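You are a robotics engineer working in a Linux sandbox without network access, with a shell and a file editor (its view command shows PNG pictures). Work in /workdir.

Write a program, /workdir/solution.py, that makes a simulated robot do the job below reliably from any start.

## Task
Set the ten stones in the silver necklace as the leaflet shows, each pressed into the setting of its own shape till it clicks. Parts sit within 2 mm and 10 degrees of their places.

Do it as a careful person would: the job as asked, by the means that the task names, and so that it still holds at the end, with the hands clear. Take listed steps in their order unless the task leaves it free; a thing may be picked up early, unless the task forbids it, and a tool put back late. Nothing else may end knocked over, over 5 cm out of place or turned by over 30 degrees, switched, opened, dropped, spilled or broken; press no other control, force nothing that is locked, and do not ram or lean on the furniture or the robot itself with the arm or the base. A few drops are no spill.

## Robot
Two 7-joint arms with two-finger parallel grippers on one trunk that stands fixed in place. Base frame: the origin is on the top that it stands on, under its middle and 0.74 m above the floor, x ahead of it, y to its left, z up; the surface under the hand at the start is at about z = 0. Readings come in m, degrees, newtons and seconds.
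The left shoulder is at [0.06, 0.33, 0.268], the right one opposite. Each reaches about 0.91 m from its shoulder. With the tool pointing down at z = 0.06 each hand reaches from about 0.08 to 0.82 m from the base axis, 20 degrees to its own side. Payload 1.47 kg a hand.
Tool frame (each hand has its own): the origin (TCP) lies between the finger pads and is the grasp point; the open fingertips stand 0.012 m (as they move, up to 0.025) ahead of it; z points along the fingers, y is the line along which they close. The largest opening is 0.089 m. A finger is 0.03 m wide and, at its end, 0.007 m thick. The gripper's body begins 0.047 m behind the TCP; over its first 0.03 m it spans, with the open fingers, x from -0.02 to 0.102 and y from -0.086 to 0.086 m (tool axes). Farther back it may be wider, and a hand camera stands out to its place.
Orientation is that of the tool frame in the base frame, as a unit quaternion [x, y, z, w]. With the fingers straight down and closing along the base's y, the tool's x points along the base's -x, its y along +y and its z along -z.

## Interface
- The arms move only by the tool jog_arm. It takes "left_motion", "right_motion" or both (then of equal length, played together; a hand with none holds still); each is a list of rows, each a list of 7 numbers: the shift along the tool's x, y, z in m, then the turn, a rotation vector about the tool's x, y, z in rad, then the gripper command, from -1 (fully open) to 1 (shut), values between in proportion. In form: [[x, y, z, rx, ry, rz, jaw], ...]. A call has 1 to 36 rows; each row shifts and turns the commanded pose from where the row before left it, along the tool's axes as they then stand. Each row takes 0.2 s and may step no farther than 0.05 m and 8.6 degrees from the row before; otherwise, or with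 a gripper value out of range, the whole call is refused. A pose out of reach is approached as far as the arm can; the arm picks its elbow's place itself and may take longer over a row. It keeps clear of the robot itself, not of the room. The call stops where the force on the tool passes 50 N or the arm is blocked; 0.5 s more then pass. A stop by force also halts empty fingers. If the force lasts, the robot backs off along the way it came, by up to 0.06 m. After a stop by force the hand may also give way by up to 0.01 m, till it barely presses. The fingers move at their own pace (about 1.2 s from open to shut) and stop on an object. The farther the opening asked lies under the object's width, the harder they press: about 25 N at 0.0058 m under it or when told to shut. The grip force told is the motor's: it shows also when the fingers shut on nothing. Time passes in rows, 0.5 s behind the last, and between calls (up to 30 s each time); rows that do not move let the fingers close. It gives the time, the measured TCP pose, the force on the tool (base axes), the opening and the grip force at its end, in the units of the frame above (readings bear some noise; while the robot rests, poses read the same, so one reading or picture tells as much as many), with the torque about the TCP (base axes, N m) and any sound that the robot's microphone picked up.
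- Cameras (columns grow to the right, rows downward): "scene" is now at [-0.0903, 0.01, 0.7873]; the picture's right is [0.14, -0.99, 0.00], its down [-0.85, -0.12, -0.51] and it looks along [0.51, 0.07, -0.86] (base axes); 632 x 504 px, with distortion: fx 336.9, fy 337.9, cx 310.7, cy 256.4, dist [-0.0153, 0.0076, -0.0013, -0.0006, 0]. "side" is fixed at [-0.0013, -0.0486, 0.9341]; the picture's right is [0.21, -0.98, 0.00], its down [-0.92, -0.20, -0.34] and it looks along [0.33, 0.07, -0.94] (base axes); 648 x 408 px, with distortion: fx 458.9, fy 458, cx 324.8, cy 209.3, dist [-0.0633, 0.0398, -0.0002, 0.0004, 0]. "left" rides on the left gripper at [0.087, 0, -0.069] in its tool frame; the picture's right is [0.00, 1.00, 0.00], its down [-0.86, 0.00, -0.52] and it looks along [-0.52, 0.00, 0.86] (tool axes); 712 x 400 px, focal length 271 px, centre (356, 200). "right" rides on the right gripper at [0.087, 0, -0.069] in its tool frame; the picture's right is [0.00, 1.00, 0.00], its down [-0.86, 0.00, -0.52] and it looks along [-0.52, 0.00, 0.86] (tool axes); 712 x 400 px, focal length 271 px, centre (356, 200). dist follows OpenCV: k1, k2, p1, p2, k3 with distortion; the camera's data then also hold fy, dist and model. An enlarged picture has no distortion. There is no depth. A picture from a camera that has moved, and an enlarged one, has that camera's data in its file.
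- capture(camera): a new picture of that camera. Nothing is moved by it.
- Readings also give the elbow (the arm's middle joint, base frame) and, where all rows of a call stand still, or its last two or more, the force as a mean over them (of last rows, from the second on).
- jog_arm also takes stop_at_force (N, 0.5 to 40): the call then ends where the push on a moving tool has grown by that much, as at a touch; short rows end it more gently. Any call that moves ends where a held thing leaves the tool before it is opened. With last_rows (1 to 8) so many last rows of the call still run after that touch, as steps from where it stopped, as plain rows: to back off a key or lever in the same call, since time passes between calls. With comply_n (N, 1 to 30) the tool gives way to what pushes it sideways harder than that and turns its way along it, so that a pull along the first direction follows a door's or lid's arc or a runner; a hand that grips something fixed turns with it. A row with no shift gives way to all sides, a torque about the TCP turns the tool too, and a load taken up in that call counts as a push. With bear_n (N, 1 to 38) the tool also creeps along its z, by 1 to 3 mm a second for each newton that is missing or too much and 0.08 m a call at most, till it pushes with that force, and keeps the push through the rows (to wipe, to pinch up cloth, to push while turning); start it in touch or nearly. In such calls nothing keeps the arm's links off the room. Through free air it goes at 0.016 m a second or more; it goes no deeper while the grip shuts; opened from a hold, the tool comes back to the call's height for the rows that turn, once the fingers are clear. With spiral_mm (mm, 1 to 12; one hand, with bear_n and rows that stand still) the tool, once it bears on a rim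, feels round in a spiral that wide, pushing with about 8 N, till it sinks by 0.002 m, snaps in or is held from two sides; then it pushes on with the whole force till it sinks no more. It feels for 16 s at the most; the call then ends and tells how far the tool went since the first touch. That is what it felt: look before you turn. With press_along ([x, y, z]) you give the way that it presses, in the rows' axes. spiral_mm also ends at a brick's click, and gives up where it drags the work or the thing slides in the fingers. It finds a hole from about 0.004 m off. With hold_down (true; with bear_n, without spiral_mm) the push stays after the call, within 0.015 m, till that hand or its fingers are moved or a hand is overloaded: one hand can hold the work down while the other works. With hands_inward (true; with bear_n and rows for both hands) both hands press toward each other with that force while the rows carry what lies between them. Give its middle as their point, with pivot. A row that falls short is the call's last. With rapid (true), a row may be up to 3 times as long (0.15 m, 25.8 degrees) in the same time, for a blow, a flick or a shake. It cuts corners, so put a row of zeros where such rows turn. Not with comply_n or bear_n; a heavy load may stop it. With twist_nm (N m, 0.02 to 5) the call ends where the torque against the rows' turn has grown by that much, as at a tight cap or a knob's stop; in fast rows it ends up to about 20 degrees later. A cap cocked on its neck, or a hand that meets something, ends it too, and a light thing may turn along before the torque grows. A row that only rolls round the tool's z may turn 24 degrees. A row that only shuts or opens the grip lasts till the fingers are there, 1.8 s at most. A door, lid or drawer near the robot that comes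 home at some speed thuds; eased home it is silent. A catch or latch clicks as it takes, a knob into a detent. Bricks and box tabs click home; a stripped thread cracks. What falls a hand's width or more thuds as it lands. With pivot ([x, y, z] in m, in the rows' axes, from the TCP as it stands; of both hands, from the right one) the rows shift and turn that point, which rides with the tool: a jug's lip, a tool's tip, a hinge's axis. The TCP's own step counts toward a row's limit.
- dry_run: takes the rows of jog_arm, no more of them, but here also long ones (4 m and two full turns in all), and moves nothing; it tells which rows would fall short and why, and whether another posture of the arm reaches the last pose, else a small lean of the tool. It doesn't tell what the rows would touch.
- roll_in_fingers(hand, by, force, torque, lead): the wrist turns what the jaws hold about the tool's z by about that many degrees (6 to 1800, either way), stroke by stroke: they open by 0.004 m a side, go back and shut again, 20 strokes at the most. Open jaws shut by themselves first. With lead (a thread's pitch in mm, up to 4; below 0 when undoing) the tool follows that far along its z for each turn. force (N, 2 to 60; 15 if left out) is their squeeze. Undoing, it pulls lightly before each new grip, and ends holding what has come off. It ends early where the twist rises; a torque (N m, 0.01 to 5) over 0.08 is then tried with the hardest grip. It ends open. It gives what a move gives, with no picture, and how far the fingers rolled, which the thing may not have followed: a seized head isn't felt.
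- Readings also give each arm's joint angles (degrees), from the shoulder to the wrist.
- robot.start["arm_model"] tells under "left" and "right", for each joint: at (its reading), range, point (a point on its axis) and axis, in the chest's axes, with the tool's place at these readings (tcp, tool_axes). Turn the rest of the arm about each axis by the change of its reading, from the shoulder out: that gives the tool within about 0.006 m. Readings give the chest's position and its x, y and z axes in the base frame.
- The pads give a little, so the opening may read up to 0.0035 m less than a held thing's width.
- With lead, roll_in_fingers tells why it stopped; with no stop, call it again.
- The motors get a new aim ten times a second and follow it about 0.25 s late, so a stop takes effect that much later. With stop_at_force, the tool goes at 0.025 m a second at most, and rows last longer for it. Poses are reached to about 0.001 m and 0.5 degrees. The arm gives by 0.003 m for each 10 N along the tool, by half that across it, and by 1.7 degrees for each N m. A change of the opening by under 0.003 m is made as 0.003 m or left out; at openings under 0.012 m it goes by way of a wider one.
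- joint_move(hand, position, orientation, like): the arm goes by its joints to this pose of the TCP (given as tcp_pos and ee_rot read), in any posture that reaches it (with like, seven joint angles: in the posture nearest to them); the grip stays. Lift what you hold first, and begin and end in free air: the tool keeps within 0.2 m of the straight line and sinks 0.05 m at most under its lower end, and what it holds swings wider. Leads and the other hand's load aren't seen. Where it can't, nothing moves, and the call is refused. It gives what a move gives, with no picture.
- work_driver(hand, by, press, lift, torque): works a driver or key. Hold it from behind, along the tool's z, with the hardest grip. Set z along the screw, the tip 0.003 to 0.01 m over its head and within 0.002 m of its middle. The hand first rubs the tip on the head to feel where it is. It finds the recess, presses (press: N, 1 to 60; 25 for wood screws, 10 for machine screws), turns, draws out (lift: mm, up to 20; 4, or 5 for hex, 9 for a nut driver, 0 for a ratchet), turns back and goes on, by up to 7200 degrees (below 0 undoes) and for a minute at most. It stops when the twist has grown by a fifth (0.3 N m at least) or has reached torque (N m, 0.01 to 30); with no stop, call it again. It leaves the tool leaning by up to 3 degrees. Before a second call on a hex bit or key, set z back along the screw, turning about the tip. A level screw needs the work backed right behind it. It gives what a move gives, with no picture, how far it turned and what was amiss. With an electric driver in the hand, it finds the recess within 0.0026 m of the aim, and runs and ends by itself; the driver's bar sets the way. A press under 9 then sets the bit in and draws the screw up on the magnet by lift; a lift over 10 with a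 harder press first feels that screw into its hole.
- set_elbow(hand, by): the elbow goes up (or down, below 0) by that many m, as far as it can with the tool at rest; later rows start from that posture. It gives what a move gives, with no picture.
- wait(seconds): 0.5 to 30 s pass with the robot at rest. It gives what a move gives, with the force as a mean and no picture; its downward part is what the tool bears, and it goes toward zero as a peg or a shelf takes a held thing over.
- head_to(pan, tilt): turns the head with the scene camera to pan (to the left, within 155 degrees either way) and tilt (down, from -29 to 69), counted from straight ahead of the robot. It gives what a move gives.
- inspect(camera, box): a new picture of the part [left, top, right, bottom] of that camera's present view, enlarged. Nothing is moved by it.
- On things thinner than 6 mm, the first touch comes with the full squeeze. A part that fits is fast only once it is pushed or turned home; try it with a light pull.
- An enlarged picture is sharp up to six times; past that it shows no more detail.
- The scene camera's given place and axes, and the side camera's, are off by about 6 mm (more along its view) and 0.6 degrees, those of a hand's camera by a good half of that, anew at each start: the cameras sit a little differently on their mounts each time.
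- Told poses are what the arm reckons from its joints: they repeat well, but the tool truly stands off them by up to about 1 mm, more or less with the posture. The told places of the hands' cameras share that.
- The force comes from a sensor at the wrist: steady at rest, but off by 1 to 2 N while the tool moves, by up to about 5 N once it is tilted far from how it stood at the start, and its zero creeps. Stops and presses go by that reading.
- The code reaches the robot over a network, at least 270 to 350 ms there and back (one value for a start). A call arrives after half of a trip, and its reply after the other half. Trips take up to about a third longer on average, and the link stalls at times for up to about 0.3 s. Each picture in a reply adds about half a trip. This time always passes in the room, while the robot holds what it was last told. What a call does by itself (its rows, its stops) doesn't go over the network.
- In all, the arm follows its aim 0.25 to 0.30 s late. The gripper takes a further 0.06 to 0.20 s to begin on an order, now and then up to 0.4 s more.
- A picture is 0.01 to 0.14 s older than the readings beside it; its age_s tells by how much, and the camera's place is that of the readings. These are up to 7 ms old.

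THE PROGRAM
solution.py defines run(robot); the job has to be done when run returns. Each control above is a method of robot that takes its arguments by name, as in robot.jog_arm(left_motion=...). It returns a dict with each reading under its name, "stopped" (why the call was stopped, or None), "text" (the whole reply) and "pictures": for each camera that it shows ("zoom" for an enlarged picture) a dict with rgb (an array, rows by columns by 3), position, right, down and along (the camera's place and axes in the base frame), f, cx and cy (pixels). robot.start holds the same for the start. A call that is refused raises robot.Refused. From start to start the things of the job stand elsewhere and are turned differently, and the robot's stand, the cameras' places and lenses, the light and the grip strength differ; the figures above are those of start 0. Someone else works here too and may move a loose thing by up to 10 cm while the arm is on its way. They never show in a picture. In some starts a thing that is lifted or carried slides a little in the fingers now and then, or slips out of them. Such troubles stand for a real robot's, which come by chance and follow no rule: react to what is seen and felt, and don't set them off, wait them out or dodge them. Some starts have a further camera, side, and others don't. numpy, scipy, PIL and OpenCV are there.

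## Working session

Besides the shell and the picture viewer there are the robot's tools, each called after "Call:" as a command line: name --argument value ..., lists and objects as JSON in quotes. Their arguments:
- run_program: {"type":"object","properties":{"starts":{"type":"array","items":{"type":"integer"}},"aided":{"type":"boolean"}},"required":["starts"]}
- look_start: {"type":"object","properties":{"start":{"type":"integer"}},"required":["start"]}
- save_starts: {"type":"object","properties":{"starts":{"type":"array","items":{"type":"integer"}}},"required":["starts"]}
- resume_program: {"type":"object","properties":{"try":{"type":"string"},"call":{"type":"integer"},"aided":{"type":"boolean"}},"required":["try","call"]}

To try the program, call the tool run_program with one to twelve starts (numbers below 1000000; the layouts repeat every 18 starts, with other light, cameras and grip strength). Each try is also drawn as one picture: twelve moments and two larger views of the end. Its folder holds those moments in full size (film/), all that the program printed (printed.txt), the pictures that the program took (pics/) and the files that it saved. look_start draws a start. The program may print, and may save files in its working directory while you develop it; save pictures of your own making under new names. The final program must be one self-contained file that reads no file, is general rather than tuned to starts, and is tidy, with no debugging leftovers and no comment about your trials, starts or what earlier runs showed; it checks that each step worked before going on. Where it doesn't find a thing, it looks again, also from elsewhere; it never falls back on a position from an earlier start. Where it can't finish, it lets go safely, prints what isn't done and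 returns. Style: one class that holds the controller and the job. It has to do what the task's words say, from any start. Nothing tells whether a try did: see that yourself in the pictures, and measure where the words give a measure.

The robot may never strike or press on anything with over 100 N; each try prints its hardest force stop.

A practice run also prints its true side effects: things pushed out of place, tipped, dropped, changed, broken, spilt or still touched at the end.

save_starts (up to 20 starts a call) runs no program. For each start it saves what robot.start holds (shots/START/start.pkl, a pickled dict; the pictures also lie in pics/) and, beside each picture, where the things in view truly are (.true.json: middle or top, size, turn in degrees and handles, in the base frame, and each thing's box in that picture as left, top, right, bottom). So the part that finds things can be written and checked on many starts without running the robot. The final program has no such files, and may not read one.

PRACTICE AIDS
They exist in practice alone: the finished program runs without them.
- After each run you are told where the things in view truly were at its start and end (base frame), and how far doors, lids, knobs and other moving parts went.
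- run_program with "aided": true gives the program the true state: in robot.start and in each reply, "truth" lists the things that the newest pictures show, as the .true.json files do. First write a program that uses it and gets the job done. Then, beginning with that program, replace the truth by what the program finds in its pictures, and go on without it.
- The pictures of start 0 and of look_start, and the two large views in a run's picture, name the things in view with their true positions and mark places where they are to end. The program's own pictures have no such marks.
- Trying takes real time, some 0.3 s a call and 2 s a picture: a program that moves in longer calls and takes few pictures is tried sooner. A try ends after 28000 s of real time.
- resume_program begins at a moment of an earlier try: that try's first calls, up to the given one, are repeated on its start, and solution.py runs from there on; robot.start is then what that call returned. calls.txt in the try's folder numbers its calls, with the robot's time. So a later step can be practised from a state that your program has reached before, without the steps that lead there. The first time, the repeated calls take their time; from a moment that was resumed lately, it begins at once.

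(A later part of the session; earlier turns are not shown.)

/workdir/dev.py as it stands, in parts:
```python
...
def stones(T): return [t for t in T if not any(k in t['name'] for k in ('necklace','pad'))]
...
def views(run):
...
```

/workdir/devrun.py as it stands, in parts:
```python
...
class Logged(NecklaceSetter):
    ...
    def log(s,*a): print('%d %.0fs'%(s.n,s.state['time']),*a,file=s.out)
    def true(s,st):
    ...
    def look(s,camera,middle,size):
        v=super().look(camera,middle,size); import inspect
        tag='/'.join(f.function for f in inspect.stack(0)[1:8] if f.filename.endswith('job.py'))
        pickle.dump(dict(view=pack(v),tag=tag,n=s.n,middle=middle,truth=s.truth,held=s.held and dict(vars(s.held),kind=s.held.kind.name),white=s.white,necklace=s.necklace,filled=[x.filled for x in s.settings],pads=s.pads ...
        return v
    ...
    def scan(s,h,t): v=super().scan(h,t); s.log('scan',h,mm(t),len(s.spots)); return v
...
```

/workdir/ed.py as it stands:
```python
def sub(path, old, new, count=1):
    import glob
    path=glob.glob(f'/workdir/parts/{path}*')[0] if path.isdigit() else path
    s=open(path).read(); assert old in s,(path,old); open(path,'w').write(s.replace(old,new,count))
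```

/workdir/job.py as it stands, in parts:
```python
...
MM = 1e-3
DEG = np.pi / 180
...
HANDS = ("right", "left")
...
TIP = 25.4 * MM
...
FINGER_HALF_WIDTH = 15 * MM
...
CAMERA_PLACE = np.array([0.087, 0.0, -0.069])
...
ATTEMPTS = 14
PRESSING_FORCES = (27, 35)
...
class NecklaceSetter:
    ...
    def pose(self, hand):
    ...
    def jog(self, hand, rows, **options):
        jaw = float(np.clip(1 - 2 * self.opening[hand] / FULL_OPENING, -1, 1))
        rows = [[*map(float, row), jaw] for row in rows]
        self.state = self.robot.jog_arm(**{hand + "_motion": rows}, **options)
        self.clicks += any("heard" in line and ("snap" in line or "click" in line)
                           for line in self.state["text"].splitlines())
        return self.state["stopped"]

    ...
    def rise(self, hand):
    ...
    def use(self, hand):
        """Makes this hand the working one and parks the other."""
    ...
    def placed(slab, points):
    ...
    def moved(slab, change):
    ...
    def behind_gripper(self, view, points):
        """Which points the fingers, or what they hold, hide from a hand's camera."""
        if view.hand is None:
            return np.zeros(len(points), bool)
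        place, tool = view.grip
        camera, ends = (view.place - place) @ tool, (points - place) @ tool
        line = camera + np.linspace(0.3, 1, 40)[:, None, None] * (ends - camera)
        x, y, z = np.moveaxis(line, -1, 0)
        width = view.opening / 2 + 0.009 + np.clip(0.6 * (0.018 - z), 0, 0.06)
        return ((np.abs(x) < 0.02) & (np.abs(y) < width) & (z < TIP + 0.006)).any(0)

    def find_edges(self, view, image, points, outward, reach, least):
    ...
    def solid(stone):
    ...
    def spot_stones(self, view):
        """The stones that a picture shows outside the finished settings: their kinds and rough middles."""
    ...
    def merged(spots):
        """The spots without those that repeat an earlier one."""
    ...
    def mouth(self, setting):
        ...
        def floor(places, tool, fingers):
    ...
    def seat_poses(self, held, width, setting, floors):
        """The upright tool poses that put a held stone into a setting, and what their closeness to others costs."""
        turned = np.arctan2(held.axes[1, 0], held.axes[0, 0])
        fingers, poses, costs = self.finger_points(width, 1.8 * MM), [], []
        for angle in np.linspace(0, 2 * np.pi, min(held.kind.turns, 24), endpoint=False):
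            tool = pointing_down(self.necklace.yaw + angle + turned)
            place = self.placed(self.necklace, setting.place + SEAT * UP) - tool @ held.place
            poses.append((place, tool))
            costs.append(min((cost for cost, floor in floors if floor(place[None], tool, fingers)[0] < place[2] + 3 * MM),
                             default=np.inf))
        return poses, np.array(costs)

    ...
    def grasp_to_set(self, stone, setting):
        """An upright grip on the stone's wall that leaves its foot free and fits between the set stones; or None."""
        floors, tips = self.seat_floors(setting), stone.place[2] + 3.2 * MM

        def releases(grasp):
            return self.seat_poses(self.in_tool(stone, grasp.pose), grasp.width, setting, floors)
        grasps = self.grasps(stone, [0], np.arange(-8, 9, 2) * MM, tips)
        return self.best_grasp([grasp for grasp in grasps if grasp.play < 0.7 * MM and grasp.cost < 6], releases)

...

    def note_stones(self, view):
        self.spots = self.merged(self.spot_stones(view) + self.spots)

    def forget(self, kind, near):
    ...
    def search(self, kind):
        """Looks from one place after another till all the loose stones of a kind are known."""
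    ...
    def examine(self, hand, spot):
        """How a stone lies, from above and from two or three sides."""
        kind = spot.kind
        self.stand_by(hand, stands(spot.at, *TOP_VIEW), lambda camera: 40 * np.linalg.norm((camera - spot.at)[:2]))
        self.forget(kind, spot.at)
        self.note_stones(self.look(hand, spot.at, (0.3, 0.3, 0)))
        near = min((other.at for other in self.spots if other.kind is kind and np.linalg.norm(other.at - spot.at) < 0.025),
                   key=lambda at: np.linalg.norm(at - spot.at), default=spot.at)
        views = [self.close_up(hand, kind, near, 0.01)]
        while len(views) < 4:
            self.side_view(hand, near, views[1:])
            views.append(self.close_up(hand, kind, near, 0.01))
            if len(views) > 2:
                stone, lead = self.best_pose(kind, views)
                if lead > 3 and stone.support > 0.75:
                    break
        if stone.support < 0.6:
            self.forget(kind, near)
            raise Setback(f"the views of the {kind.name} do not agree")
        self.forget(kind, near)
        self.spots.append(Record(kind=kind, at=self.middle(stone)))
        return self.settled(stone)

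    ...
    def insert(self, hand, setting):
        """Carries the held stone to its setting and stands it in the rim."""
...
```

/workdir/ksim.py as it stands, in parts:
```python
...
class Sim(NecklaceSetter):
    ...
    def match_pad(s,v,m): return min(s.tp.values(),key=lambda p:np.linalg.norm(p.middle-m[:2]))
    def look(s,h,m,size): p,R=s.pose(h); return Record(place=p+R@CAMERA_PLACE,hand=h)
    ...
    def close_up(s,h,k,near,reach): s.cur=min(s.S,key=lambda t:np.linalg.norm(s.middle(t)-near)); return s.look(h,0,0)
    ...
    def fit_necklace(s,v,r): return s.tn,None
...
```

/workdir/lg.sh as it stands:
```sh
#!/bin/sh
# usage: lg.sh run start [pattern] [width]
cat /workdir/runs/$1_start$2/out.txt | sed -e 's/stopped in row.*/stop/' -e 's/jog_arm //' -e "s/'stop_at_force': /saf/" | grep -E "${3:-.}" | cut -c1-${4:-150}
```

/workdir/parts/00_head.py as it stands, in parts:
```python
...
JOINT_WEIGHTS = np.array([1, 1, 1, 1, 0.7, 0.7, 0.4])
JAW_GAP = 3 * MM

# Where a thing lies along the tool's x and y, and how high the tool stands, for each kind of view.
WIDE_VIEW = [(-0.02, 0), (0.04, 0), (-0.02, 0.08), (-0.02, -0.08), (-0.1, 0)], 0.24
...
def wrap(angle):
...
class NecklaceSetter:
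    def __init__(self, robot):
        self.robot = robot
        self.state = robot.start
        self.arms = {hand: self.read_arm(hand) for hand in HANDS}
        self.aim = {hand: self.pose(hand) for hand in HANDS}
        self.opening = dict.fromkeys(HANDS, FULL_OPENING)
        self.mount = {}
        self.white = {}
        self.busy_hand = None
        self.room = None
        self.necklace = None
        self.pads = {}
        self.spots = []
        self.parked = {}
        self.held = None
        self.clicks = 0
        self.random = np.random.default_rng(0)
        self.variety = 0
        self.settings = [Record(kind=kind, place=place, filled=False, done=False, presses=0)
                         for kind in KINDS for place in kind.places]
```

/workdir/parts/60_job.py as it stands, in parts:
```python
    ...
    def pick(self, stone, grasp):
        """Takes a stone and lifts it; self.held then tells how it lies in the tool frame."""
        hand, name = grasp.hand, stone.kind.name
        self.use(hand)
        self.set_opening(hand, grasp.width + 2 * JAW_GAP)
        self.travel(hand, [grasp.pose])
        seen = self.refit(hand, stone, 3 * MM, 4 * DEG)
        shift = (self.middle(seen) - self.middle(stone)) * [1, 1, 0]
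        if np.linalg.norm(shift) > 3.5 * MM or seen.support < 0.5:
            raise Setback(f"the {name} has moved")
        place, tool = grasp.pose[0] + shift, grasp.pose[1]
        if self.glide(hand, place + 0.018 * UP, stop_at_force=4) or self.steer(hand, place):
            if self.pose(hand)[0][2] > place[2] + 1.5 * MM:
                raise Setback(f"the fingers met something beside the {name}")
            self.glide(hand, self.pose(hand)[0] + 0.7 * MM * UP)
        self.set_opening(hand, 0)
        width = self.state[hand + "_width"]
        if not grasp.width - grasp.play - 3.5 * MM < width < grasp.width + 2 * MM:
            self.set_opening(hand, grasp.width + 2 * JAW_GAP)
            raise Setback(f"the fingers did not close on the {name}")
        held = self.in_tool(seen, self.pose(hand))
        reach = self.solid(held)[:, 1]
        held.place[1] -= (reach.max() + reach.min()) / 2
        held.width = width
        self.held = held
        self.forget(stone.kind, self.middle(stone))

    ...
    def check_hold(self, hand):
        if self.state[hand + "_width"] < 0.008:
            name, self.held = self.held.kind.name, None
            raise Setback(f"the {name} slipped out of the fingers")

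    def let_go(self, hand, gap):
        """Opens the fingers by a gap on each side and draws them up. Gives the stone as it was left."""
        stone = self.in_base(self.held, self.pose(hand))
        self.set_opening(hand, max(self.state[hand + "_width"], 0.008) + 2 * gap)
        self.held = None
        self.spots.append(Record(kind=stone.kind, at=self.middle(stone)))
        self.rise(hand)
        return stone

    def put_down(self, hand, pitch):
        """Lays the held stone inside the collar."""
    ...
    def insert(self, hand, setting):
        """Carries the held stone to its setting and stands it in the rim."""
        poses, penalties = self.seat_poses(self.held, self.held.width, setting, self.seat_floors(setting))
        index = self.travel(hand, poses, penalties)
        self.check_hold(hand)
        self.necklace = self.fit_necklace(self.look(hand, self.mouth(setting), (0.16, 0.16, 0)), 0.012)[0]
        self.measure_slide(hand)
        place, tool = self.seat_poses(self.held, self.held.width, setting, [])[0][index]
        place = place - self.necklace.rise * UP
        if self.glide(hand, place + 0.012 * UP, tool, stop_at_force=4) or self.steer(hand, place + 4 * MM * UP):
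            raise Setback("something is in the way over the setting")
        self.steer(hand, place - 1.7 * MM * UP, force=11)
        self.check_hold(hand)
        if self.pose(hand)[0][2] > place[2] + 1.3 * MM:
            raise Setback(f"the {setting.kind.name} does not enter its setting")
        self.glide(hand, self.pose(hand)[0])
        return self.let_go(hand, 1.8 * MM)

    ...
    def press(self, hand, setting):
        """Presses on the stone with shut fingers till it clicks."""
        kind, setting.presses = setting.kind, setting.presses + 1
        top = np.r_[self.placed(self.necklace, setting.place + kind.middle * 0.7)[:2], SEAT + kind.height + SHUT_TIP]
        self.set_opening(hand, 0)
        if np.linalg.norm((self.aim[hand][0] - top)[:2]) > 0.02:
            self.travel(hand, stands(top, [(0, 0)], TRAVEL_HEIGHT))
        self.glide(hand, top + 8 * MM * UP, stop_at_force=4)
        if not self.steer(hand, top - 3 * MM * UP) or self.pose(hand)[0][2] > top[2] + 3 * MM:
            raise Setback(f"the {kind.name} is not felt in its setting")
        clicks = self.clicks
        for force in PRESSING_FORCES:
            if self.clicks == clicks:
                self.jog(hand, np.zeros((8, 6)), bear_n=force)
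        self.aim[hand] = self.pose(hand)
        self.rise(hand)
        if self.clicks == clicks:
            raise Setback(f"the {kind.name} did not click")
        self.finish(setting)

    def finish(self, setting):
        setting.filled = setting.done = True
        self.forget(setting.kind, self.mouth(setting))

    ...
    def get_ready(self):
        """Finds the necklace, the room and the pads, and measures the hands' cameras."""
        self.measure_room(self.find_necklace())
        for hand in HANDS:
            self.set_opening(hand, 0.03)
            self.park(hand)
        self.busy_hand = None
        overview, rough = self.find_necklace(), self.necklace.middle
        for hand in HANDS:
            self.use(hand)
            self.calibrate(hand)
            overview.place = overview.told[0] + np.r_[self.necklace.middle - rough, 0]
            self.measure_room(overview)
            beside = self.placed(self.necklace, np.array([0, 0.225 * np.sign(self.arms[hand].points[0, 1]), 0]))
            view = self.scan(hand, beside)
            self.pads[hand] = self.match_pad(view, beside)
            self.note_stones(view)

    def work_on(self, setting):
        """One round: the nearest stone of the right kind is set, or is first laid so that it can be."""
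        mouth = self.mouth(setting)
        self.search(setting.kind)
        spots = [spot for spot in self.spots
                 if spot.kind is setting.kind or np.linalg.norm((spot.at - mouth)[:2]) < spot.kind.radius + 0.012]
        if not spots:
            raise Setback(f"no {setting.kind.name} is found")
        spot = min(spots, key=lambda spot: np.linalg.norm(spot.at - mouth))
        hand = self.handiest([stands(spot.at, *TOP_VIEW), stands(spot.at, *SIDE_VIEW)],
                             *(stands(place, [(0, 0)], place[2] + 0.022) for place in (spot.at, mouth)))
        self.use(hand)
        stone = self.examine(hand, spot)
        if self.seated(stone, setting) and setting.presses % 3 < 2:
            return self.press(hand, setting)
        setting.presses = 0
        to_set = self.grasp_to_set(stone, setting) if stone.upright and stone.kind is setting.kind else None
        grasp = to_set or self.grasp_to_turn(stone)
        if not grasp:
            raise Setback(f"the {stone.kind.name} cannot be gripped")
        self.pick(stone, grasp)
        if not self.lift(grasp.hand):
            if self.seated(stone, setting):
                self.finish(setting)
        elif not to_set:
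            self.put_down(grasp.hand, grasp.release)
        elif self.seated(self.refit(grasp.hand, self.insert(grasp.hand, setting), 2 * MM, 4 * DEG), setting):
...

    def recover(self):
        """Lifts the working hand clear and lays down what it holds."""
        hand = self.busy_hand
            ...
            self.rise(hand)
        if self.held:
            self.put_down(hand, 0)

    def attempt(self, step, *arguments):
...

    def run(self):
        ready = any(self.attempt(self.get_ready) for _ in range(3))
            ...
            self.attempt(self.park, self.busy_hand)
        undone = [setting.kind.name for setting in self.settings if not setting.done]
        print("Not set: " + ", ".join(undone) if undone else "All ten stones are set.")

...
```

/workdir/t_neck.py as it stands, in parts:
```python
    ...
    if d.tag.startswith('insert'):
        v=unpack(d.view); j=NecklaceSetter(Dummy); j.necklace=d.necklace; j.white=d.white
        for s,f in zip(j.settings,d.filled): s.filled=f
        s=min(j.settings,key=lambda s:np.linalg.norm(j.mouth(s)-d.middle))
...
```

View /workdir/v/neck.png

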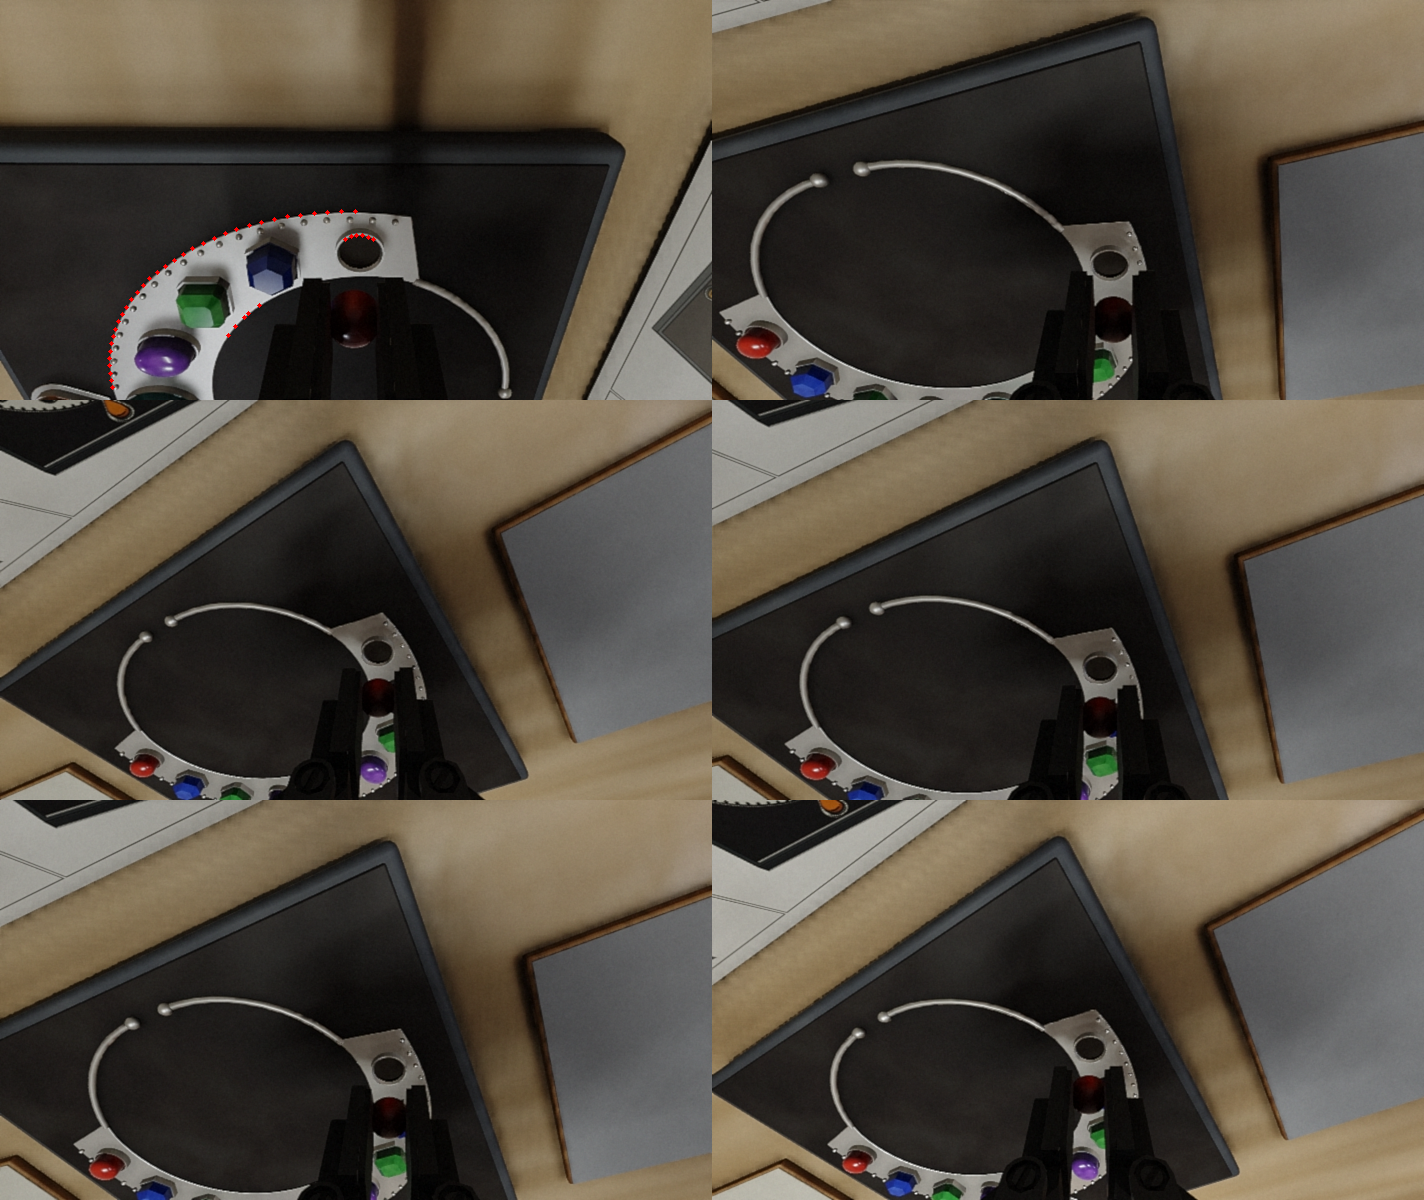

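```bash
cd /workdir; ./lg.sh 017 2 "necklace|let go|slide|SETB|pick|refit" 140 | sed -n 20,80p
```

```text
93 144s   refit [-0.5  0.  -0. ] spin 0.4 sup 0.95 patch 2.0 TRUE d[-0. -1. -0.] tilt 0 yaw 0.0
110 172s pick left cost 27.2 pitch -20 w 21.9 play 1.1 x -3.9 depth -0.9 RELEASE 60
117 188s   refit [-2.2  0.8  0.8] spin -0.6 sup 0.85 patch 3.0 TRUE d[ 0. -2.  0.] tilt 180 yaw 5.0
129 210s   let go [392.5  26.2  30.2] tilt 101 yaw -28.2 off [ 29.2 -76.4   5.7] w 21.5
140 224s pick left cost 9.1 pitch 50 w 22.0 play 0.7 x -7.5 depth 4.2 RELEASE -10
146 236s   refit [-0.  -0.2 -0.1] spin -1.1 sup 0.80 patch 3.9 TRUE d[ 1. -0. -0.] tilt 90 yaw 241.0
157 255s   let go [392.6  21.   24.6] tilt 26 yaw -87.5 off [76.  38.3  0.1] w 21.8
167 268s pick left cost 2.3 pitch 0 w 16.0 play -0.0 x 0.0 depth 2.8 
170 274s   refit [ 0.1  0.2 -0. ] spin -0.3 sup 0.97 patch 7.6 TRUE d[ 0. -0. -0.] tilt 0 yaw 96.0
177 285s   necklace [359.9  20.9] rise -0.3 yaw 0.10 157
178 285s   slide sup 0.76 shift 0.00 pitch 0
182 292s   let go [317.2  58.8  22.7] tilt 0 yaw 0.1 off [ 0.6 -0.2 -1.8] w 15.9
185 295s   refit [-0.4  0.4 -0. ] spin -0.3 sup 0.96 patch 11.5 TRUE d[ 0. -0.  0.] tilt 0 yaw 179.0
197 313s pick left cost 3.4 pitch 0 w 21.6 play 1.5 x 8.0 depth 4.8 RELEASE 0
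200 323s   refit [0.2 0.1 0. ] spin -0.7 sup 0.79 patch 1.5 TRUE d[ 1. -1.  0.] tilt 0 yaw -33.0
207 337s   let go [389.8  21.4  20.1] tilt 0 yaw -90.7 off [ 73.2 -37.6  -4.4] w 21.5
217 349s pick left cost 2.2 pitch 0 w 16.0 play 0.0 x 0.0 depth 2.8 
220 357s   refit [-0.1  0.2 -0. ] spin 0.1 sup 0.98 patch 7.7 TRUE d[ 0. -2. -0.] tilt 0 yaw -90.0
227 368s   necklace [359.9  20.8] rise -0.1 yaw 0.16 142
228 368s   slide sup 0.74 shift -0.75 pitch 0
232 375s   let go [317.3 -17.2  23. ] tilt 0 yaw 0.0 off [ 0.4  0.4 -1.7] w 15.9
235 378s   refit [ 0.1  0.4 -0. ] spin 0.7 sup 0.95 patch 9.8 TRUE d[-0. -0. -0.] tilt 0 yaw 0.0
252 405s pick right cost 3.0 pitch 0 w 16.0 play 0.0 x 0.0 depth 2.3 
255 409s   refit [-0.5  0.1 -0. ] spin 0.2 sup 0.86 patch 1.1 TRUE d[-0.  1.  0.] tilt 0 yaw 13.0
263 422s   necklace [360.7  18.7] rise -0.3 yaw 0.25 73
264 422s   slide sup 0.84 shift -1.50 pitch 0
268 429s   let go [337.6  84.1  22.7] tilt 0 yaw -89.8 off [ 0.3  0.8 -1.8] w 15.9
271 433s   refit [-0.3 -0.1 -0. ] spin -0.3 sup 0.90 patch 7.2 TRUE d[-0.  1.  1.] tilt 0 yaw -90.0
284 454s pick right cost 2.9 pitch 0 w 16.0 play 0.0 x 0.0 depth 2.3 
287 459s   refit [ 0.  -0.1 -0. ] spin 0.2 sup 0.89 patch 0.5 TRUE d[-1.  1.  0.] tilt 0 yaw 0.0
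294 470s   necklace [360.4  19.1] rise -0.4 yaw 0.10 84
295 470s   slide sup 0.82 shift -1.25 pitch 0
299 477s   let go [337.5 -45.7  22.7] tilt 0 yaw 0.3 off [ 0.2  0.1 -1.7] w 15.9
302 481s   refit [ 0.7 -0.2 -0. ] spin -0.2 sup 0.92 patch 6.6 TRUE d[-0.  1.  1.] tilt 0 yaw 90.0
315 503s pick right cost 21.9 pitch 50 w 15.6 play -0.0 x -9.9 depth -0.5 RELEASE -30
321 514s   refit [-0.4  0.8 -0.5] spin -0.1 sup 1.00 patch 5.1 TRUE d[-1.  0.  1.] tilt 180 yaw 178.0
332 534s   let go [393.4  23.9  33.8] tilt 100 yaw 167.5 off [ 29.  -76.6   9.4] w 15.5
347 557s pick left cost 11.4 pitch 0 w 18.0 play 1.2 x -8.0 depth 6.6 RELEASE 60
350 566s   refit [ 0.7  0.4 -0. ] spin -0.0 sup 0.92 patch 1.5 TRUE d[0. 0. 0.] tilt 90 yaw 61.0
361 584s   let go [391.6  21.5  25.3] tilt 30 yaw -120.5 off [ 74.4 -35.6   0.9] w 18.1
373 599s pick left cost 2.4 pitch 0 w 15.6 play 0.0 x -0.0 depth 2.8 
376 604s   refit [ 0.4 -0.1 -0. ] spin 0.2 sup 0.87 patch 1.1 TRUE d[ 0. -1. -0.] tilt 0 yaw 61.0
383 614s   necklace [359.4  20.3] rise -0.1 yaw 0.06 109
384 614s   slide sup 0.55 shift 0.75 pitch 0
388 620s   let go [363.7 102.2  23.1] tilt 0 yaw 0.1 off [ 0.2  0.5 -1.6] w 15.5
391 623s   refit [0.6 0.5 0. ] spin -0.4 sup 0.86 patch 9.5 TRUE d[-0. -1. -0.] tilt 0 yaw 60.0
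408 650s pick right cost 2.8 pitch 0 w 15.6 play 0.0 x -0.0 depth 2.8 
411 654s   refit [ 0.2 -0.2 -0. ] spin 0.1 sup 0.86 patch 0.6 TRUE d[-0.  1. -0.] tilt 0 yaw 74.0
418 666s   necklace [359.9  18.9] rise 0.3 yaw 0.36 86
419 666s SETBACK the lapis has turned in the fingers
421 672s   let go [389.7  18.8  20.2] tilt 0 yaw -104.8 off [72.7 38.4 -4.9] w 15.5
431 684s pick right cost 2.5 pitch 0 w 15.6 play -0.0 x -0.0 depth 2.8 
435 690s   refit [0.2 0.1 0. ] spin 0.5 sup 0.90 patch 0.5 TRUE d[-0.  2. -0.] tilt 0 yaw 15.0
442 700s   necklace [360.  19.] rise 0.1 yaw 0.32 84
443 700s   slide sup 0.80 shift 0.75 pitch 0
447 707s   let go [365.2 -61.9  23.2] tilt 0 yaw -59.4 off [ 0.7  0.5 -1.8] w 15.5
450 710s   refit [0.3 1.2 0. ] spin -0.9 sup 0.85 patch 5.9 TRUE d[-1.  1. -0.] tilt 0 yaw 0.0
463 729s pick right cost 2.0 pitch 0 w 14.0 play 0.0 x 0.0 depth 2.8 
467 736s   refit [0.7 0.1 0. ] spin 0.3 sup 0.86 patch 0.8 TRUE d[-1.  0.  0.] tilt 0 yaw 104.0
474 747s   necklace [360.8  18.8] rise -0.3 yaw 0.31 45
475 747s   slide sup 0.73 shift 0.00 pitch 0
```

```bash
cd /workdir; export OMP_NUM_THREADS=1 OPENBLAS_NUM_THREADS=1; cat > t_moved.py <<'EOF'
from dev import *
import sys
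for run in sys.argv[1:]:
    last={}
    for d in views(run):
        for t in d.truth:
            if any(k in t['name'] for k in ('necklace','pad','leaflet')):
                key=t['name']+('L' if t['centre'][1]>0 and 'pad' in t['name'] else '')
                c=np.array(t['centre'])
                if key in last and np.linalg.norm(c-last[key])>0.0015: print(run,d.n,key,last[key],c)
                last[key]=c
    print(run,list(last))
EOF
python t_moved.py 015_start0 015_start18 016_start0 017_start1 017_start2 017_start8 017_start16; grep -h "moved\|not where" runs/01[567]*/out.txt | head; python - <<'EOF'
import json
T=json.load(open('/workdir/shots/0/pics/000_scene.true.json'))
print({k:v for k,v in T.items() if k!='things'})
for t in T['things'][:20]: print({k:v for k,v in t.items() if k!='box'})
EOF
```

```text
260 413s SETBACK the amber is not where it was
285 450s SETBACK the amber is not where it was
310 489s SETBACK the amber is not where it was
337 532s SETBACK the amber is not where it was
364 572s SETBACK the amber is not where it was
389 610s SETBACK the amber is not where it was
415 649s SETBACK the amber is not where it was
441 688s SETBACK the amber is not where it was
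467 728s SETBACK the amber is not where it was
493 768s SETBACK the amber is not where it was
{'time_s': 0.0}
{'name': 'large oval turquoise', 'centre': [0.246, 0.187, 0.015], 'size': [0.023, 0.031, 0.014], 'yaw': -120.0, 'tilt': 0, 'foot_top_z': [0.008, 0.022]}
{'name': 'amber drop', 'centre': [0.381, -0.13, 0.006], 'size': [0.018, 0.027, 0.013], 'yaw': 93.0, 'tilt': 0, 'foot_top_z': [0.0, 0.013]}
{'name': 'oval amethyst', 'centre': [0.341, -0.226, 0.014], 'size': [0.016, 0.022, 0.012], 'yaw': -103.0, 'tilt': 0, 'foot_top_z': [0.008, 0.02]}
{'name': 'oval amethyst', 'centre': [0.233, 0.319, 0.006], 'size': [0.016, 0.022, 0.012], 'yaw': 96.0, 'tilt': 0, 'foot_top_z': [0.0, 0.012]}
{'name': 'square jade', 'centre': [0.321, 0.169, 0.006], 'size': [0.016, 0.016, 0.011], 'yaw': -42.0, 'tilt': 0, 'foot_top_z': [0.0, 0.011]}
{'name': 'square jade', 'centre': [0.386, -0.235, 0.014], 'size': [0.016, 0.016, 0.011], 'yaw': -90.0, 'tilt': 0, 'foot_top_z': [0.008, 0.019]}
{'name': 'six-sided lapis', 'centre': [0.301, -0.235, 0.014], 'size': [0.018, 0.016, 0.012], 'yaw': 82.0, 'tilt': 0, 'foot_top_z': [0.008, 0.02]}
{'name': 'six-sided lapis', 'centre': [0.323, 0.304, 0.014], 'size': [0.018, 0.016, 0.012], 'yaw': 78.0, 'tilt': 0, 'foot_top_z': [0.008, 0.02]}
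{'name': 'round carnelian', 'centre': [0.428, 0.266, 0.006], 'size': [0.014, 0.014, 0.012], 'yaw': -73.0, 'tilt': 0, 'foot_top_z': [0.0, 0.012]}
{'name': 'round carnelian', 'centre': [0.431, -0.164, 0.007], 'size': [0.014, 0.014, 0.012], 'yaw': -79.0, 'tilt': 90, 'foot_top_z': [-0.002, 0.016]}
{'name': 'necklace leaflet', 'centre': [0.619, -0.001, 0.133], 'size': [0.42, 0.193, 0.265], 'yaw': -91.0, 'tilt': 0, 'foot_top_z': [0.0, 0.265]}
{'name': 'grey stone pad', 'centre': [0.33, -0.205, 0.004], 'size': [0.125, 0.175, 0.008], 'yaw': -90.0, 'tilt': 0, 'foot_top_z': [0.0, 0.008]}
{'name': 'silver necklace', 'centre': [0.36, 0.02, 0.013], 'size': [0.25, 0.245, 0.025], 'yaw': -90.0, 'tilt': 0, 'foot_top_z': [0.0, 0.025]}
{'name': 'cream stone pad', 'centre': [0.33, 0.245, 0.004], 'size': [0.125, 0.175, 0.008], 'yaw': -90.0, 'tilt': 0, 'foot_top_z': [0.0, 0.008]}Traceback (most recent call last):
  File "/workdir/t_moved.py", line 5, in <module>
    for d in views(run):
             ~~~~~^^^^^
  File "/workdir/dev.py", line 31, in views
    with open(glob.glob(f'/workdir/runs/{run}*/views.pkl')[0],'rb') as f:
              ~~~~~~~~~~~~~~~~~~~~~~~~~~~~~~~~~~~~~~~~~~~~^^^
IndexError: list index out of range
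```

```bash
cd /workdir; export OMP_NUM_THREADS=1 OPENBLAS_NUM_THREADS=1; ls runs/*/views.pkl; python t_moved.py $(ls runs/*/views.pkl | cut -d/ -f2); grep -c "moved\|not where" runs/01[567]*/out.txt; df -h /workdir | tail -1
```

```text
runs/016_start0/views.pkl
runs/017_start1/views.pkl
runs/017_start16/views.pkl
runs/017_start2/views.pkl
runs/017_start8/views.pkl
016_start0 ['silver necklace', 'grey stone pad', 'necklace leaflet', 'cream stone padL']
017_start1 ['silver necklace', 'necklace leaflet', 'grey stone pad', 'cream stone padL']
017_start16 ['silver necklace', 'necklace leaflet', 'grey stone pad', 'cream stone padL']
017_start2 ['silver necklace', 'grey stone pad', 'necklace leaflet', 'cream stone padL']
017_start8 ['silver necklace', 'necklace leaflet', 'grey stone pad', 'cream stone padL']
runs/016_start0/out.txt:12
runs/017_start1/out.txt:0
runs/017_start16/out.txt:0
runs/017_start2/out.txt:0
runs/017_start8/out.txt:1
/dev/vda        252G  2.9G   79G   4% /
```

```bash
cd /workdir; grep -n "work amethyst" runs/017_start16/out.txt | head -20; ./lg.sh 017 16 "pose|necklace|let go|slide|SETB|pick|refit|heard|work" 150 | awk '/work amethyst/{f=1} /work jade/{f=0} f' | head -60
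```

```text
206:633 1054s == work amethyst [-43.2  38.2   0. ]
210:650 1082s == work amethyst [-43.2  38.2   0. ]
214:659 1098s == work amethyst [-43.2  38.2   0. ]
221:684 1141s == work amethyst [-43.2  38.2   0. ]
233:718 1193s == work amethyst [-43.2 -38.2   0. ]
240:746 1244s == work amethyst [-43.2 -38.2   0. ]
248:767 1278s == work amethyst [-43.2 -38.2   0. ]
255:787 1314s == work amethyst [-43.2 -38.2   0. ]
633 1054s == work amethyst [-43.2  38.2   0. ]
648 1076s pose right amethyst [133.3 178.    5.6] tilt 40 yaw -122 sup 0.85 patch 1.5 lead 16.6 TRUE d[ 1. -0. -0.] tilt 41 yaw 227.0
648 1076s pick right cost 9.8 pitch -10 w 20.4 play 1.9 x 10.9 depth 7.3 RELEASE -30
649 1081s SETBACK the right arm finds no free way
650 1082s == work amethyst [-43.2  38.2   0. ]
658 1093s pose right amethyst [133.  177.9   5.5] tilt 40 yaw -122 sup 0.85 patch 1.5 lead 15.9 TRUE d[ 1. -0. -0.] tilt 41 yaw 227.0
658 1093s pick right cost 9.9 pitch 0 w 20.3 play 2.3 x -10.0 depth 8.9 RELEASE 20
659 1098s SETBACK the right arm finds no free way
659 1098s == work amethyst [-43.2  38.2   0. ]
667 1110s pose right amethyst [133.  177.9   5.6] tilt 40 yaw -122 sup 0.85 patch 1.4 lead 16.2 TRUE d[ 1. -0. -0.] tilt 41 yaw 227.0
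667 1110s pick right cost 9.8 pitch 10 w 20.3 play 2.3 x -8.9 depth 6.9 RELEASE 30
673 1121s   refit [ 0.1 -0.   0. ] spin 0.4 sup 0.93 patch 1.6 TRUE d[ 1. -0. -0.] tilt 41 yaw 227.0
682 1138s   let go [315.1  51.4  23.9] tilt 20 yaw 127.3 off [ 19.6 -57.   -0.9] w 20.4
684 1141s == work amethyst [-43.2  38.2   0. ]
694 1154s pose right amethyst [313.3  49.4  20.2] tilt 1 yaw -52 sup 0.99 patch 2.6 lead 12.9 TRUE d[ 1. -0. -0.] tilt 0 yaw 128.0
694 1154s pick right cost 4.4 pitch 0 w 22.0 play 0.7 x -4.0 depth 2.8 
697 1161s   refit [-0.1 -0.2 -0. ] spin 0.1 sup 0.98 patch 5.8 TRUE d[ 1. -0. -0.] tilt 0 yaw 128.0
704 1172s   necklace [259.2  19.6] rise -0.2 yaw 0.10 102
705 1172s   slide sup 0.68 shift 0.00 pitch 0
709 1179s   let go [216.2  57.4  23.8] tilt 0 yaw 0.1 off [ 0.2 -0.3 -0.8] w 21.6
712 1182s   refit [ 1.4 -0.2 -0. ] spin -1.3 sup 0.82 patch 10.4 TRUE d[ 1. -1. -1.] tilt 2 yaw 172.0
717 1190s     {'bear_n': 35} z 58.1 [-7.1, -12.0, 34.8] heard: snap
718 1193s == work amethyst [-43.2 -38.2   0. ]
732 1215s pose left amethyst [ 232.5 -252.2    8.1] tilt 1 yaw 7 sup 0.87 patch 2.0 lead 11.6 TRUE d[-2. -1. -0.] tilt 0 yaw 7.0
732 1215s pick left cost 3.8 pitch 0 w 16.0 play 0.0 x 0.0 depth 2.8 
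736 1225s   refit [ 0.  -0.2 -0. ] spin 1.5 sup 0.90 patch 1.8 TRUE d[-2. -1. -0.] tilt 0 yaw 7.0
741 1234s SETBACK the left arm finds no free way
744 1240s   let go [271.2 -16.4  20.2] tilt 0 yaw 46.4 off [35.1 28.9 -4.4] w 16.0
746 1244s == work amethyst [-43.2 -38.2   0. ]
754 1254s pose left amethyst [270.9 -16.2  20.4] tilt 2 yaw 46 sup 0.98 patch 4.7 lead 11.0 TRUE d[-1. -1. -0.] tilt 0 yaw 45.0
754 1254s pick left cost 2.8 pitch 0 w 16.0 play 0.0 x 0.0 depth 2.8 
757 1260s   refit [ 0.2 -0.2 -0. ] spin -0.4 sup 0.91 patch 5.0 TRUE d[-1. -1. -0.] tilt 0 yaw 45.0
762 1269s SETBACK the left arm finds no free way
765 1276s   let go [270.9  55.2  20.1] tilt 0 yaw -45.4 off [ 35.  -29.2  -4.5] w 16.0
767 1278s == work amethyst [-43.2 -38.2   0. ]
775 1291s pose left amethyst [270.4  54.6  20.5] tilt 3 yaw -47 sup 0.96 patch 3.6 lead 11.1 TRUE d[-1. -1. -0.] tilt 0 yaw -46.0
775 1291s pick left cost 2.9 pitch 0 w 16.0 play 0.0 x 0.0 depth 2.8 
778 1296s   refit [-0.2 -0.2 -0. ] spin 0.3 sup 0.96 patch 7.3 TRUE d[-0. -1. -0.] tilt 0 yaw -46.0
783 1305s SETBACK the left arm finds no free way
785 1311s   let go [271.7 -15.5  20.1] tilt 0 yaw 45.3 off [35.5 29.7 -4.5] w 16.0
787 1314s == work amethyst [-43.2 -38.2   0. ]
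795 1324s pose left amethyst [271.5 -14.9  20.3] tilt 2 yaw 47 sup 0.97 patch 4.0 lead 11.1 TRUE d[-1. -1. -0.] tilt 0 yaw 46.0
795 1324s pick left cost 2.9 pitch 0 w 16.0 play -0.0 x 0.0 depth 2.8 
798 1330s   refit [ 0.1  0.1 -0. ] spin -0.2 sup 0.91 patch 5.7 TRUE d[-1. -1. -0.] tilt 0 yaw 46.0
805 1340s   necklace [260.4  21.1] rise -0.1 yaw 0.26 153
806 1340s   slide sup 0.81 shift -0.50 pitch 0
810 1347s   let go [217.4 -17.4  22.7] tilt 0 yaw 0.2 off [-0.  -0.2 -2. ] w 16.0
813 1350s   refit [ 0.4 -0.2 -0. ] spin 0.1 sup 0.92 patch 14.8 TRUE d[-1. -1.  0.] tilt 0 yaw 0.0
817 1355s     {'bear_n': 27} z 57.5 [-5.5, 9.1, 26.7] heard: snap
```

```bash
cd /workdir; export OMP_NUM_THREADS=1 OPENBLAS_NUM_THREADS=1; cat > e3.py <<'EOF'
from ed import sub
sub('30','''        return ((np.abs(x) < 0.02) & (np.abs(y) < width) & (z < TIP + 0.006)).any(0)
''','''        fingers = (np.abs(x) < FINGER_HALF_WIDTH + MM) & (np.abs(y) < width) & (z < TIP + MM)
        if self.held:
            corners = self.solid(self.held)
            fingers |= ((line > corners.min(0) - 2 * MM) & (line < corners.max(0) + 2 * MM)).all(-1)
        return fingers.any(0)
''')
sub('30','np.linspace(0.3, 1, 40)','np.linspace(0.3, 1, 80)')
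sub('50','''            costs.append(min((cost for cost, floor in floors if floor(place[None], tool, fingers)[0] < place[2] + 3 * MM),
                             default=np.inf))
''','''            tight = [cost for cost, floor in floors if floor(place[None], tool, fingers)[0] < place[2] + 3 * MM]
            past_collar = setting.place[0] + CAMERA_PLACE[0] * np.cos(angle + turned) - 0.04
            costs.append(min(tight, default=np.inf) + 25 * max(past_collar, 0))
''')
sub('50','''"""The upright tool poses that put a held stone into a setting, and what their closeness to others costs."""''',
'''"""The upright tool poses that put a held stone into a setting, and what each costs.

        It is better to keep away from the other stones, and to have the camera where it sees the collar."""''')
sub('50','grasp.play < 0.7 * MM','grasp.play < 0.4 * MM')
sub('00','        self.clicks = 0\n','        self.clicked = False\n')
sub('00','        self.spots = []\n','        self.spots = []\n        self.false_spots = []\n')
sub('10','''        self.clicks += any("heard" in line and ("snap" in line or "click" in line)
                           for line in self.state["text"].splitlines())
''','''        self.clicked |= any("heard" in line and ("snap" in line or "click" in line)
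                            for line in self.state["text"].splitlines())
''')
sub('55','''        self.spots = self.merged(self.spot_stones(view) + self.spots)
''','''        fresh = self.merged(self.false_spots + self.spot_stones(view))[len(self.false_spots):]
        self.spots = self.merged(fresh + self.spots)
''')
sub('55','''        near = min((other.at for other in self.spots if other.kind is kind and np.linalg.norm(other.at - spot.at) < 0.025),
                   key=lambda at: np.linalg.norm(at - spot.at), default=spot.at)
        views = [self.close_up(hand, kind, near, 0.01)]
''','''        near = min((other.at for other in self.spots if other.kind is kind and np.linalg.norm(other.at - spot.at) < 0.025),
                   key=lambda at: np.linalg.norm(at - spot.at), default=spot.at)
        try:
            views = [self.close_up(hand, kind, near, 0.01)]
        except Setback:
            self.false_spots = self.merged(self.false_spots + [Record(kind=kind, at=near)])
            raise
''')
sub('55','''    def note_stones(self, view):''','''    def find_again(self, hand):
        """The necklace from high over its last place, in case it was moved."""
        view = self.scan(hand, np.r_[self.necklace.middle, 0])
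        necklace = self.fit_necklace(view, 0.12)[0]
        if np.linalg.norm(necklace.middle - self.necklace.middle) + 0.1 * abs(necklace.yaw - self.necklace.yaw) > 4 * MM:
            self.necklace, self.spots = self.moved(necklace, [0, 0, -necklace.rise, 0]), []
            self.note_stones(view)

    def find_pad(self, hand):
        """The pad on this hand's side of the necklace, and the stones around it."""
        beside = self.placed(self.necklace, np.array([0, 0.225 * np.sign(self.arms[hand].points[0, 1]), 0]))
        view = self.scan(hand, beside)
        self.pads[hand] = self.match_pad(view, beside)
        self.note_stones(view)

    def note_stones(self, view):''')
sub('60','''            beside = self.placed(self.necklace, np.array([0, 0.225 * np.sign(self.arms[hand].points[0, 1]), 0]))
            view = self.scan(hand, beside)
            self.pads[hand] = self.match_pad(view, beside)
            self.note_stones(view)
''','''            self.find_pad(hand)

    def look_round(self):
        """Looks anew for the necklace, the pads and the stones."""
        self.recover()
        self.spots, self.false_spots = [], []
        for hand in HANDS:
            self.use(hand)
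            self.find_again(hand)
            self.find_pad(hand)
''')
sub('60','''        self.held = held
''','''        self.held, self.clicked = held, False
''')
sub('60','''        self.necklace = self.fit_necklace(self.look(hand, self.mouth(setting), (0.16, 0.16, 0)), 0.012)[0]
''','''        try:
            self.necklace = self.fit_necklace(self.look(hand, self.mouth(setting), (0.16, 0.16, 0)), 0.012)[0]
        except Setback:
            self.find_again(hand)
            raise
''')
sub('60','''        clicks = self.clicks
        for force in PRESSING_FORCES:
            if self.clicks == clicks:
                self.jog(hand, np.zeros((8, 6)), bear_n=force)
        self.aim[hand] = self.pose(hand)
        self.rise(hand)
        if self.clicks == clicks:
''','''        for force in PRESSING_FORCES:
            self.jog(hand, np.zeros((8, 6)), bear_n=force)
            if self.clicked:
                break
        self.aim[hand] = self.pose(hand)
        self.rise(hand)
        if not self.clicked:
''')
sub('60','''        setting.filled = setting.done = True
''','''        setting.done, self.clicked = True, False
''')
sub('00','filled=False, ','')
sub('25','setting.filled','setting.done')
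sub('30','setting.filled','setting.done')
sub('60','''        mouth = self.mouth(setting)
        self.search(setting.kind)
''','''        mouth = self.mouth(setting)
        self.recover()
        self.search(setting.kind)
''')
sub('60','''        if not spots:
            raise''','''        if not spots:
            self.false_spots = []
            raise''')
sub('60','''        if self.held:
            self.put_down(hand, 0)
''','''        if self.held and self.state[hand + "_width"] > EMPTY_GRIP:
            self.put_down(hand, 0)
        self.held = None
''')
sub('60','''        if self.state[hand + "_width"] < 0.008:''','''        if self.state[hand + "_width"] < EMPTY_GRIP:''')
sub('60','max(self.state[hand + "_width"], 0.008)','max(self.state[hand + "_width"], EMPTY_GRIP)')
sub('00','JAW_GAP = 3 * MM\n','JAW_GAP = 3 * MM\nEMPTY_GRIP = 8 * MM\n')
s=open('parts/60_job.py').read()
a=s.index('    def run(self):'); b=s.index('        undone =')
s=s[:a]+'''    def fill(self, setting):
        """Works on a setting till its stone is fast. The longer that takes, the more the choices vary."""
        setbacks = 0
        for attempt in range(ATTEMPTS):
            self.variety = max(0, attempt - 3)
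            if not self.attempt(self.work_on, setting):
                setbacks += 1
                if setbacks % 4 == 0:
                    self.attempt(self.look_round)
            if setting.done:
                return

    def run(self):
        if any(self.attempt(self.get_ready) for _ in range(3)):
            for setting in self.settings:
                self.fill(setting)
        self.variety = 0
        if self.busy_hand:
            self.attempt(self.recover)
            self.attempt(self.park, self.busy_hand)
'''+s[b:]
open('parts/60_job.py','w').write(s)
sub('devrun.py','x.filled','x.done')
sub('t_neck.py','s.filled=f','s.done=f')
sub('t_neck.py','j.white=d.white','j.white=d.white; j.held=d.held')
EOF
python e3.py && rm e3.py; ./build.sh; python t_neck.py 017_start2 | cut -c1-130; python ksim.py 2 0 5 8 12 16 9 | cut -c1-330
```

```text
017_start2 51 turq cam [31. 14.] edges 214 own 3 shift [-0.3  0.3 -0.3] yaw 0.04
017_start2 85 ambe cam [-175.  -33.] edges 133 own 6 shift [ 0.1 -0.3  0.2] yaw 0.12
017_start2 177 amet cam [41. 40.] edges 160 own 6 shift [ 0.4 -0.1 -0.1] yaw -0.18
017_start2 227 amet cam [ 42. -37.] edges 142 own 4 shift [ 0.1 -0.2  0.3] yaw 0.06
017_start2 263 jade cam [-22. 154.] edges 82 own 7 shift [ 0.7 -2.1 -0.2] yaw 0.10
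017_start2 294 jade cam [-23.  25.] edges 96 own 12 shift [-0.5  0.4 -0.1] yaw -0.10
017_start2 383 lapi cam [ 77. 125.] edges 123 own 14 shift [-0.9  1.2  0.3] yaw -0.02
017_start2 418 lapi cam [  82. -128.] edges 102 own 16 shift [ 0.7 -1.3  0.4] yaw 0.24
017_start2 442 lapi cam [  81. -129.] edges 98 own 14 shift [-0.   0.1 -0.2] yaw -0.09
017_start2 474 carn cam [ 35. 178.] edges 64 own 13 shift [ 0.9 -0.2 -0.5] yaw -0.02
017_start2 506 carn cam [ 129. -114.] edges 43 own 8 shift [-0.9 -0.3  0.2] yaw -0.53
017_start2 530 carn cam [ 113. -135.] edges 43 own 14 shift [-0.9 -0.5  0.8] yaw -1.05
017_start2 554 carn cam [ 119. -123.] edges 44 own 12 shift [-1.1 -0.2  0.3] yaw -0.66
017_start2 578 carn cam [ 120. -123.] edges 42 own 12 shift [-0.9 -0.1  0.6] yaw -0.50
017_start2 603 carn cam [ 113. -133.] edges 44 own 13 shift [-0.8 -0.3  0.8] yaw -0.81
017_start2 627 carn cam [ 118. -124.] edges 48 own 15 shift [-0.9 -0.2  0.5] yaw -0.59
017_start2 652 carn cam [ 119. -122.] edges 49 own 15 shift [-1.  -0.3  0.5] yaw -0.76
017_start2 675 carn cam [ 122. -112.] edges 55 own 14 shift [-0.7  0.   0.6] yaw -0.40
(0, 2) 341 calls 34s All ten stones are set. | relay amet t0 r c2 p0>0 play0.7; relay jade t0 r c6 p0>0 play1.2; relay carn t90 l c9 p0>60 play0.0
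(5, 2) 387 calls 37s All ten stones are set. | relay amet t0 r c4 p0>0 play1.1; relay lapi t0 r c4 p-20>-20 play0.0; relay carn t89 l c20 p-30>-30 play0.0; relay carn t90 r c10 p-10>60 play0.0
(8, 2) 419 calls 42s All ten stones are set. | relay amet t31 r c5 p10>-20 play0.2; relay amet t0 l c5 p-20>-20 play0.0; relay lapi t179 l c37 p-30>50 play2.0; DROP 13; relay lapi t90 l c12 p0>60 play2.0; jog short [ 0.2641 -0.1614  0.0673]; jog short [ 0.2641 -0.1614  0.0593] x2; relay carn t90 r c10 p0>60 play0.0
(12, 2) 361 calls 33s All ten stones are set. | relay ambe t20 l c2 p20>0 play0.0; relay amet t0 r c4 p0>0 play2.1; relay lapi t0 l c2 p-10>-10 play0.0
(16, 2) 401 calls 45s All ten stones are set. | relay ambe t34 r c9 p-30>0 play3.0; relay ambe t0 r c2 p0>0 play0.0; relay amet t40 r c8 p-30>0 play2.3; relay lapi t91 r c23 p-30>0 play-0.0; relay lapi t90 r c10 p-10>60 play0.8
(9, 2) 373 calls 41s All ten stones are set. | relay turq t23 r c4 p10>-10 play0.0; relay amet t179 l c24 p-20>60 play0.4; relay amet t90 r c8 p-20>50 play0.4; relay lapi t0 r c3 p0>0 play1.2
```

```bash
cd /workdir; cp job.py solution.py
```

```text
(no output)
```

Call:
run_program --starts '[8]'

```text
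start 8: the program ran to its end; ended at 931 s after 566 calls; force stops 0; side effects: none; picture: runs/019_start8/film.png
truly, at the start (base frame, m): large oval turquoise middle [0.201, 0.183, 0.015], turned -63.0 degrees; amber drop middle [0.213, -0.253, 0.014], turned -47.0 degrees; oval amethyst middle [0.175, -0.278, 0.014], turned -35.0 degrees; oval amethyst middle [0.132, 0.135, 0.01], turned -71.0 degrees; square jade middle [0.226, 0.135, 0.014], turned -36.0 degrees; square jade middle [0.296, -0.329, 0.014], turned -79.0 degrees; six-sided lapis middle [0.269, -0.216, 0.006], turned 67.0 degrees; six-sided lapis middle [0.308, 0.217, 0.006], turned -98.0 degrees; round carnelian middle [0.262, 0.211, 0.007], turned -179.0 degrees; round carnelian middle [0.325, -0.316, 0.014], turned -162.0 degrees; necklace leaflet middle [0.51, -0.111, 0.133], turned -91.0 degrees; cream stone pad middle [0.227, 0.136, 0.004], turned -88.0 degrees; silver necklace middle [0.26, -0.08, 0.013], turned -90.0 degrees; grey stone pad middle [0.235, -0.31, 0.004], turned -79.0 degrees
truly, at the end (base frame, m): large oval turquoise middle [0.206, -0.08, 0.028], turned -91.0 degrees; amber drop middle [0.164, -0.08, 0.028], turned -90.0 degrees; oval amethyst middle [0.217, -0.118, 0.028], turned -91.0 degrees; oval amethyst middle [0.217, -0.042, 0.028], turned -89.0 degrees; square jade middle [0.237, -0.015, 0.027], turned -90.0 degrees; square jade middle [0.237, -0.145, 0.027], turned 0.0 degrees; six-sided lapis middle [0.264, 0.001, 0.028], turned 30.0 degrees; six-sided lapis middle [0.264, -0.161, 0.028], turned 90.0 degrees; round carnelian middle [0.295, 0.007, 0.028], turned 93.0 degrees; round carnelian middle [0.295, -0.167, 0.028], turned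 -147.0 degrees
All ten stones are set.
```

```bash
cd /workdir; cat >> devrun.py <<'EOF'
    T=robot.capture(camera='scene').get('truth')
    if T:
        N=[t for t in T if t['name']=='silver necklace'][0]; n=Record(middle=np.array(N['centre'][:2]),yaw=np.radians(N['yaw']+90),rise=0); o=[]
        for s in j.settings:
            want=j.placed(n,s.place+s.kind.middle); t=min([t for t in T if s.kind.name in t['name']],key=lambda t:np.linalg.norm(t['centre']-want),default=None)
            o.append('%s %.1f/%.0f/%d/%d'%(s.kind.name[:3],np.linalg.norm((t['centre']-want)[:2])/MM,t['centre'][2]/MM,abs(wrap(np.radians(t['yaw']-N['yaw'])*s.kind.turns))/s.kind.turns/DEG,t['tilt']) if t else 'unseen')
        j.log('FINAL',' '.join(o))
EOF
cat > dev_solution.py <<'EOF'
import sys; sys.path.insert(0,'/workdir')
from devrun import run
EOF
cp dev_solution.py solution.py
```

```text
(no output)
```

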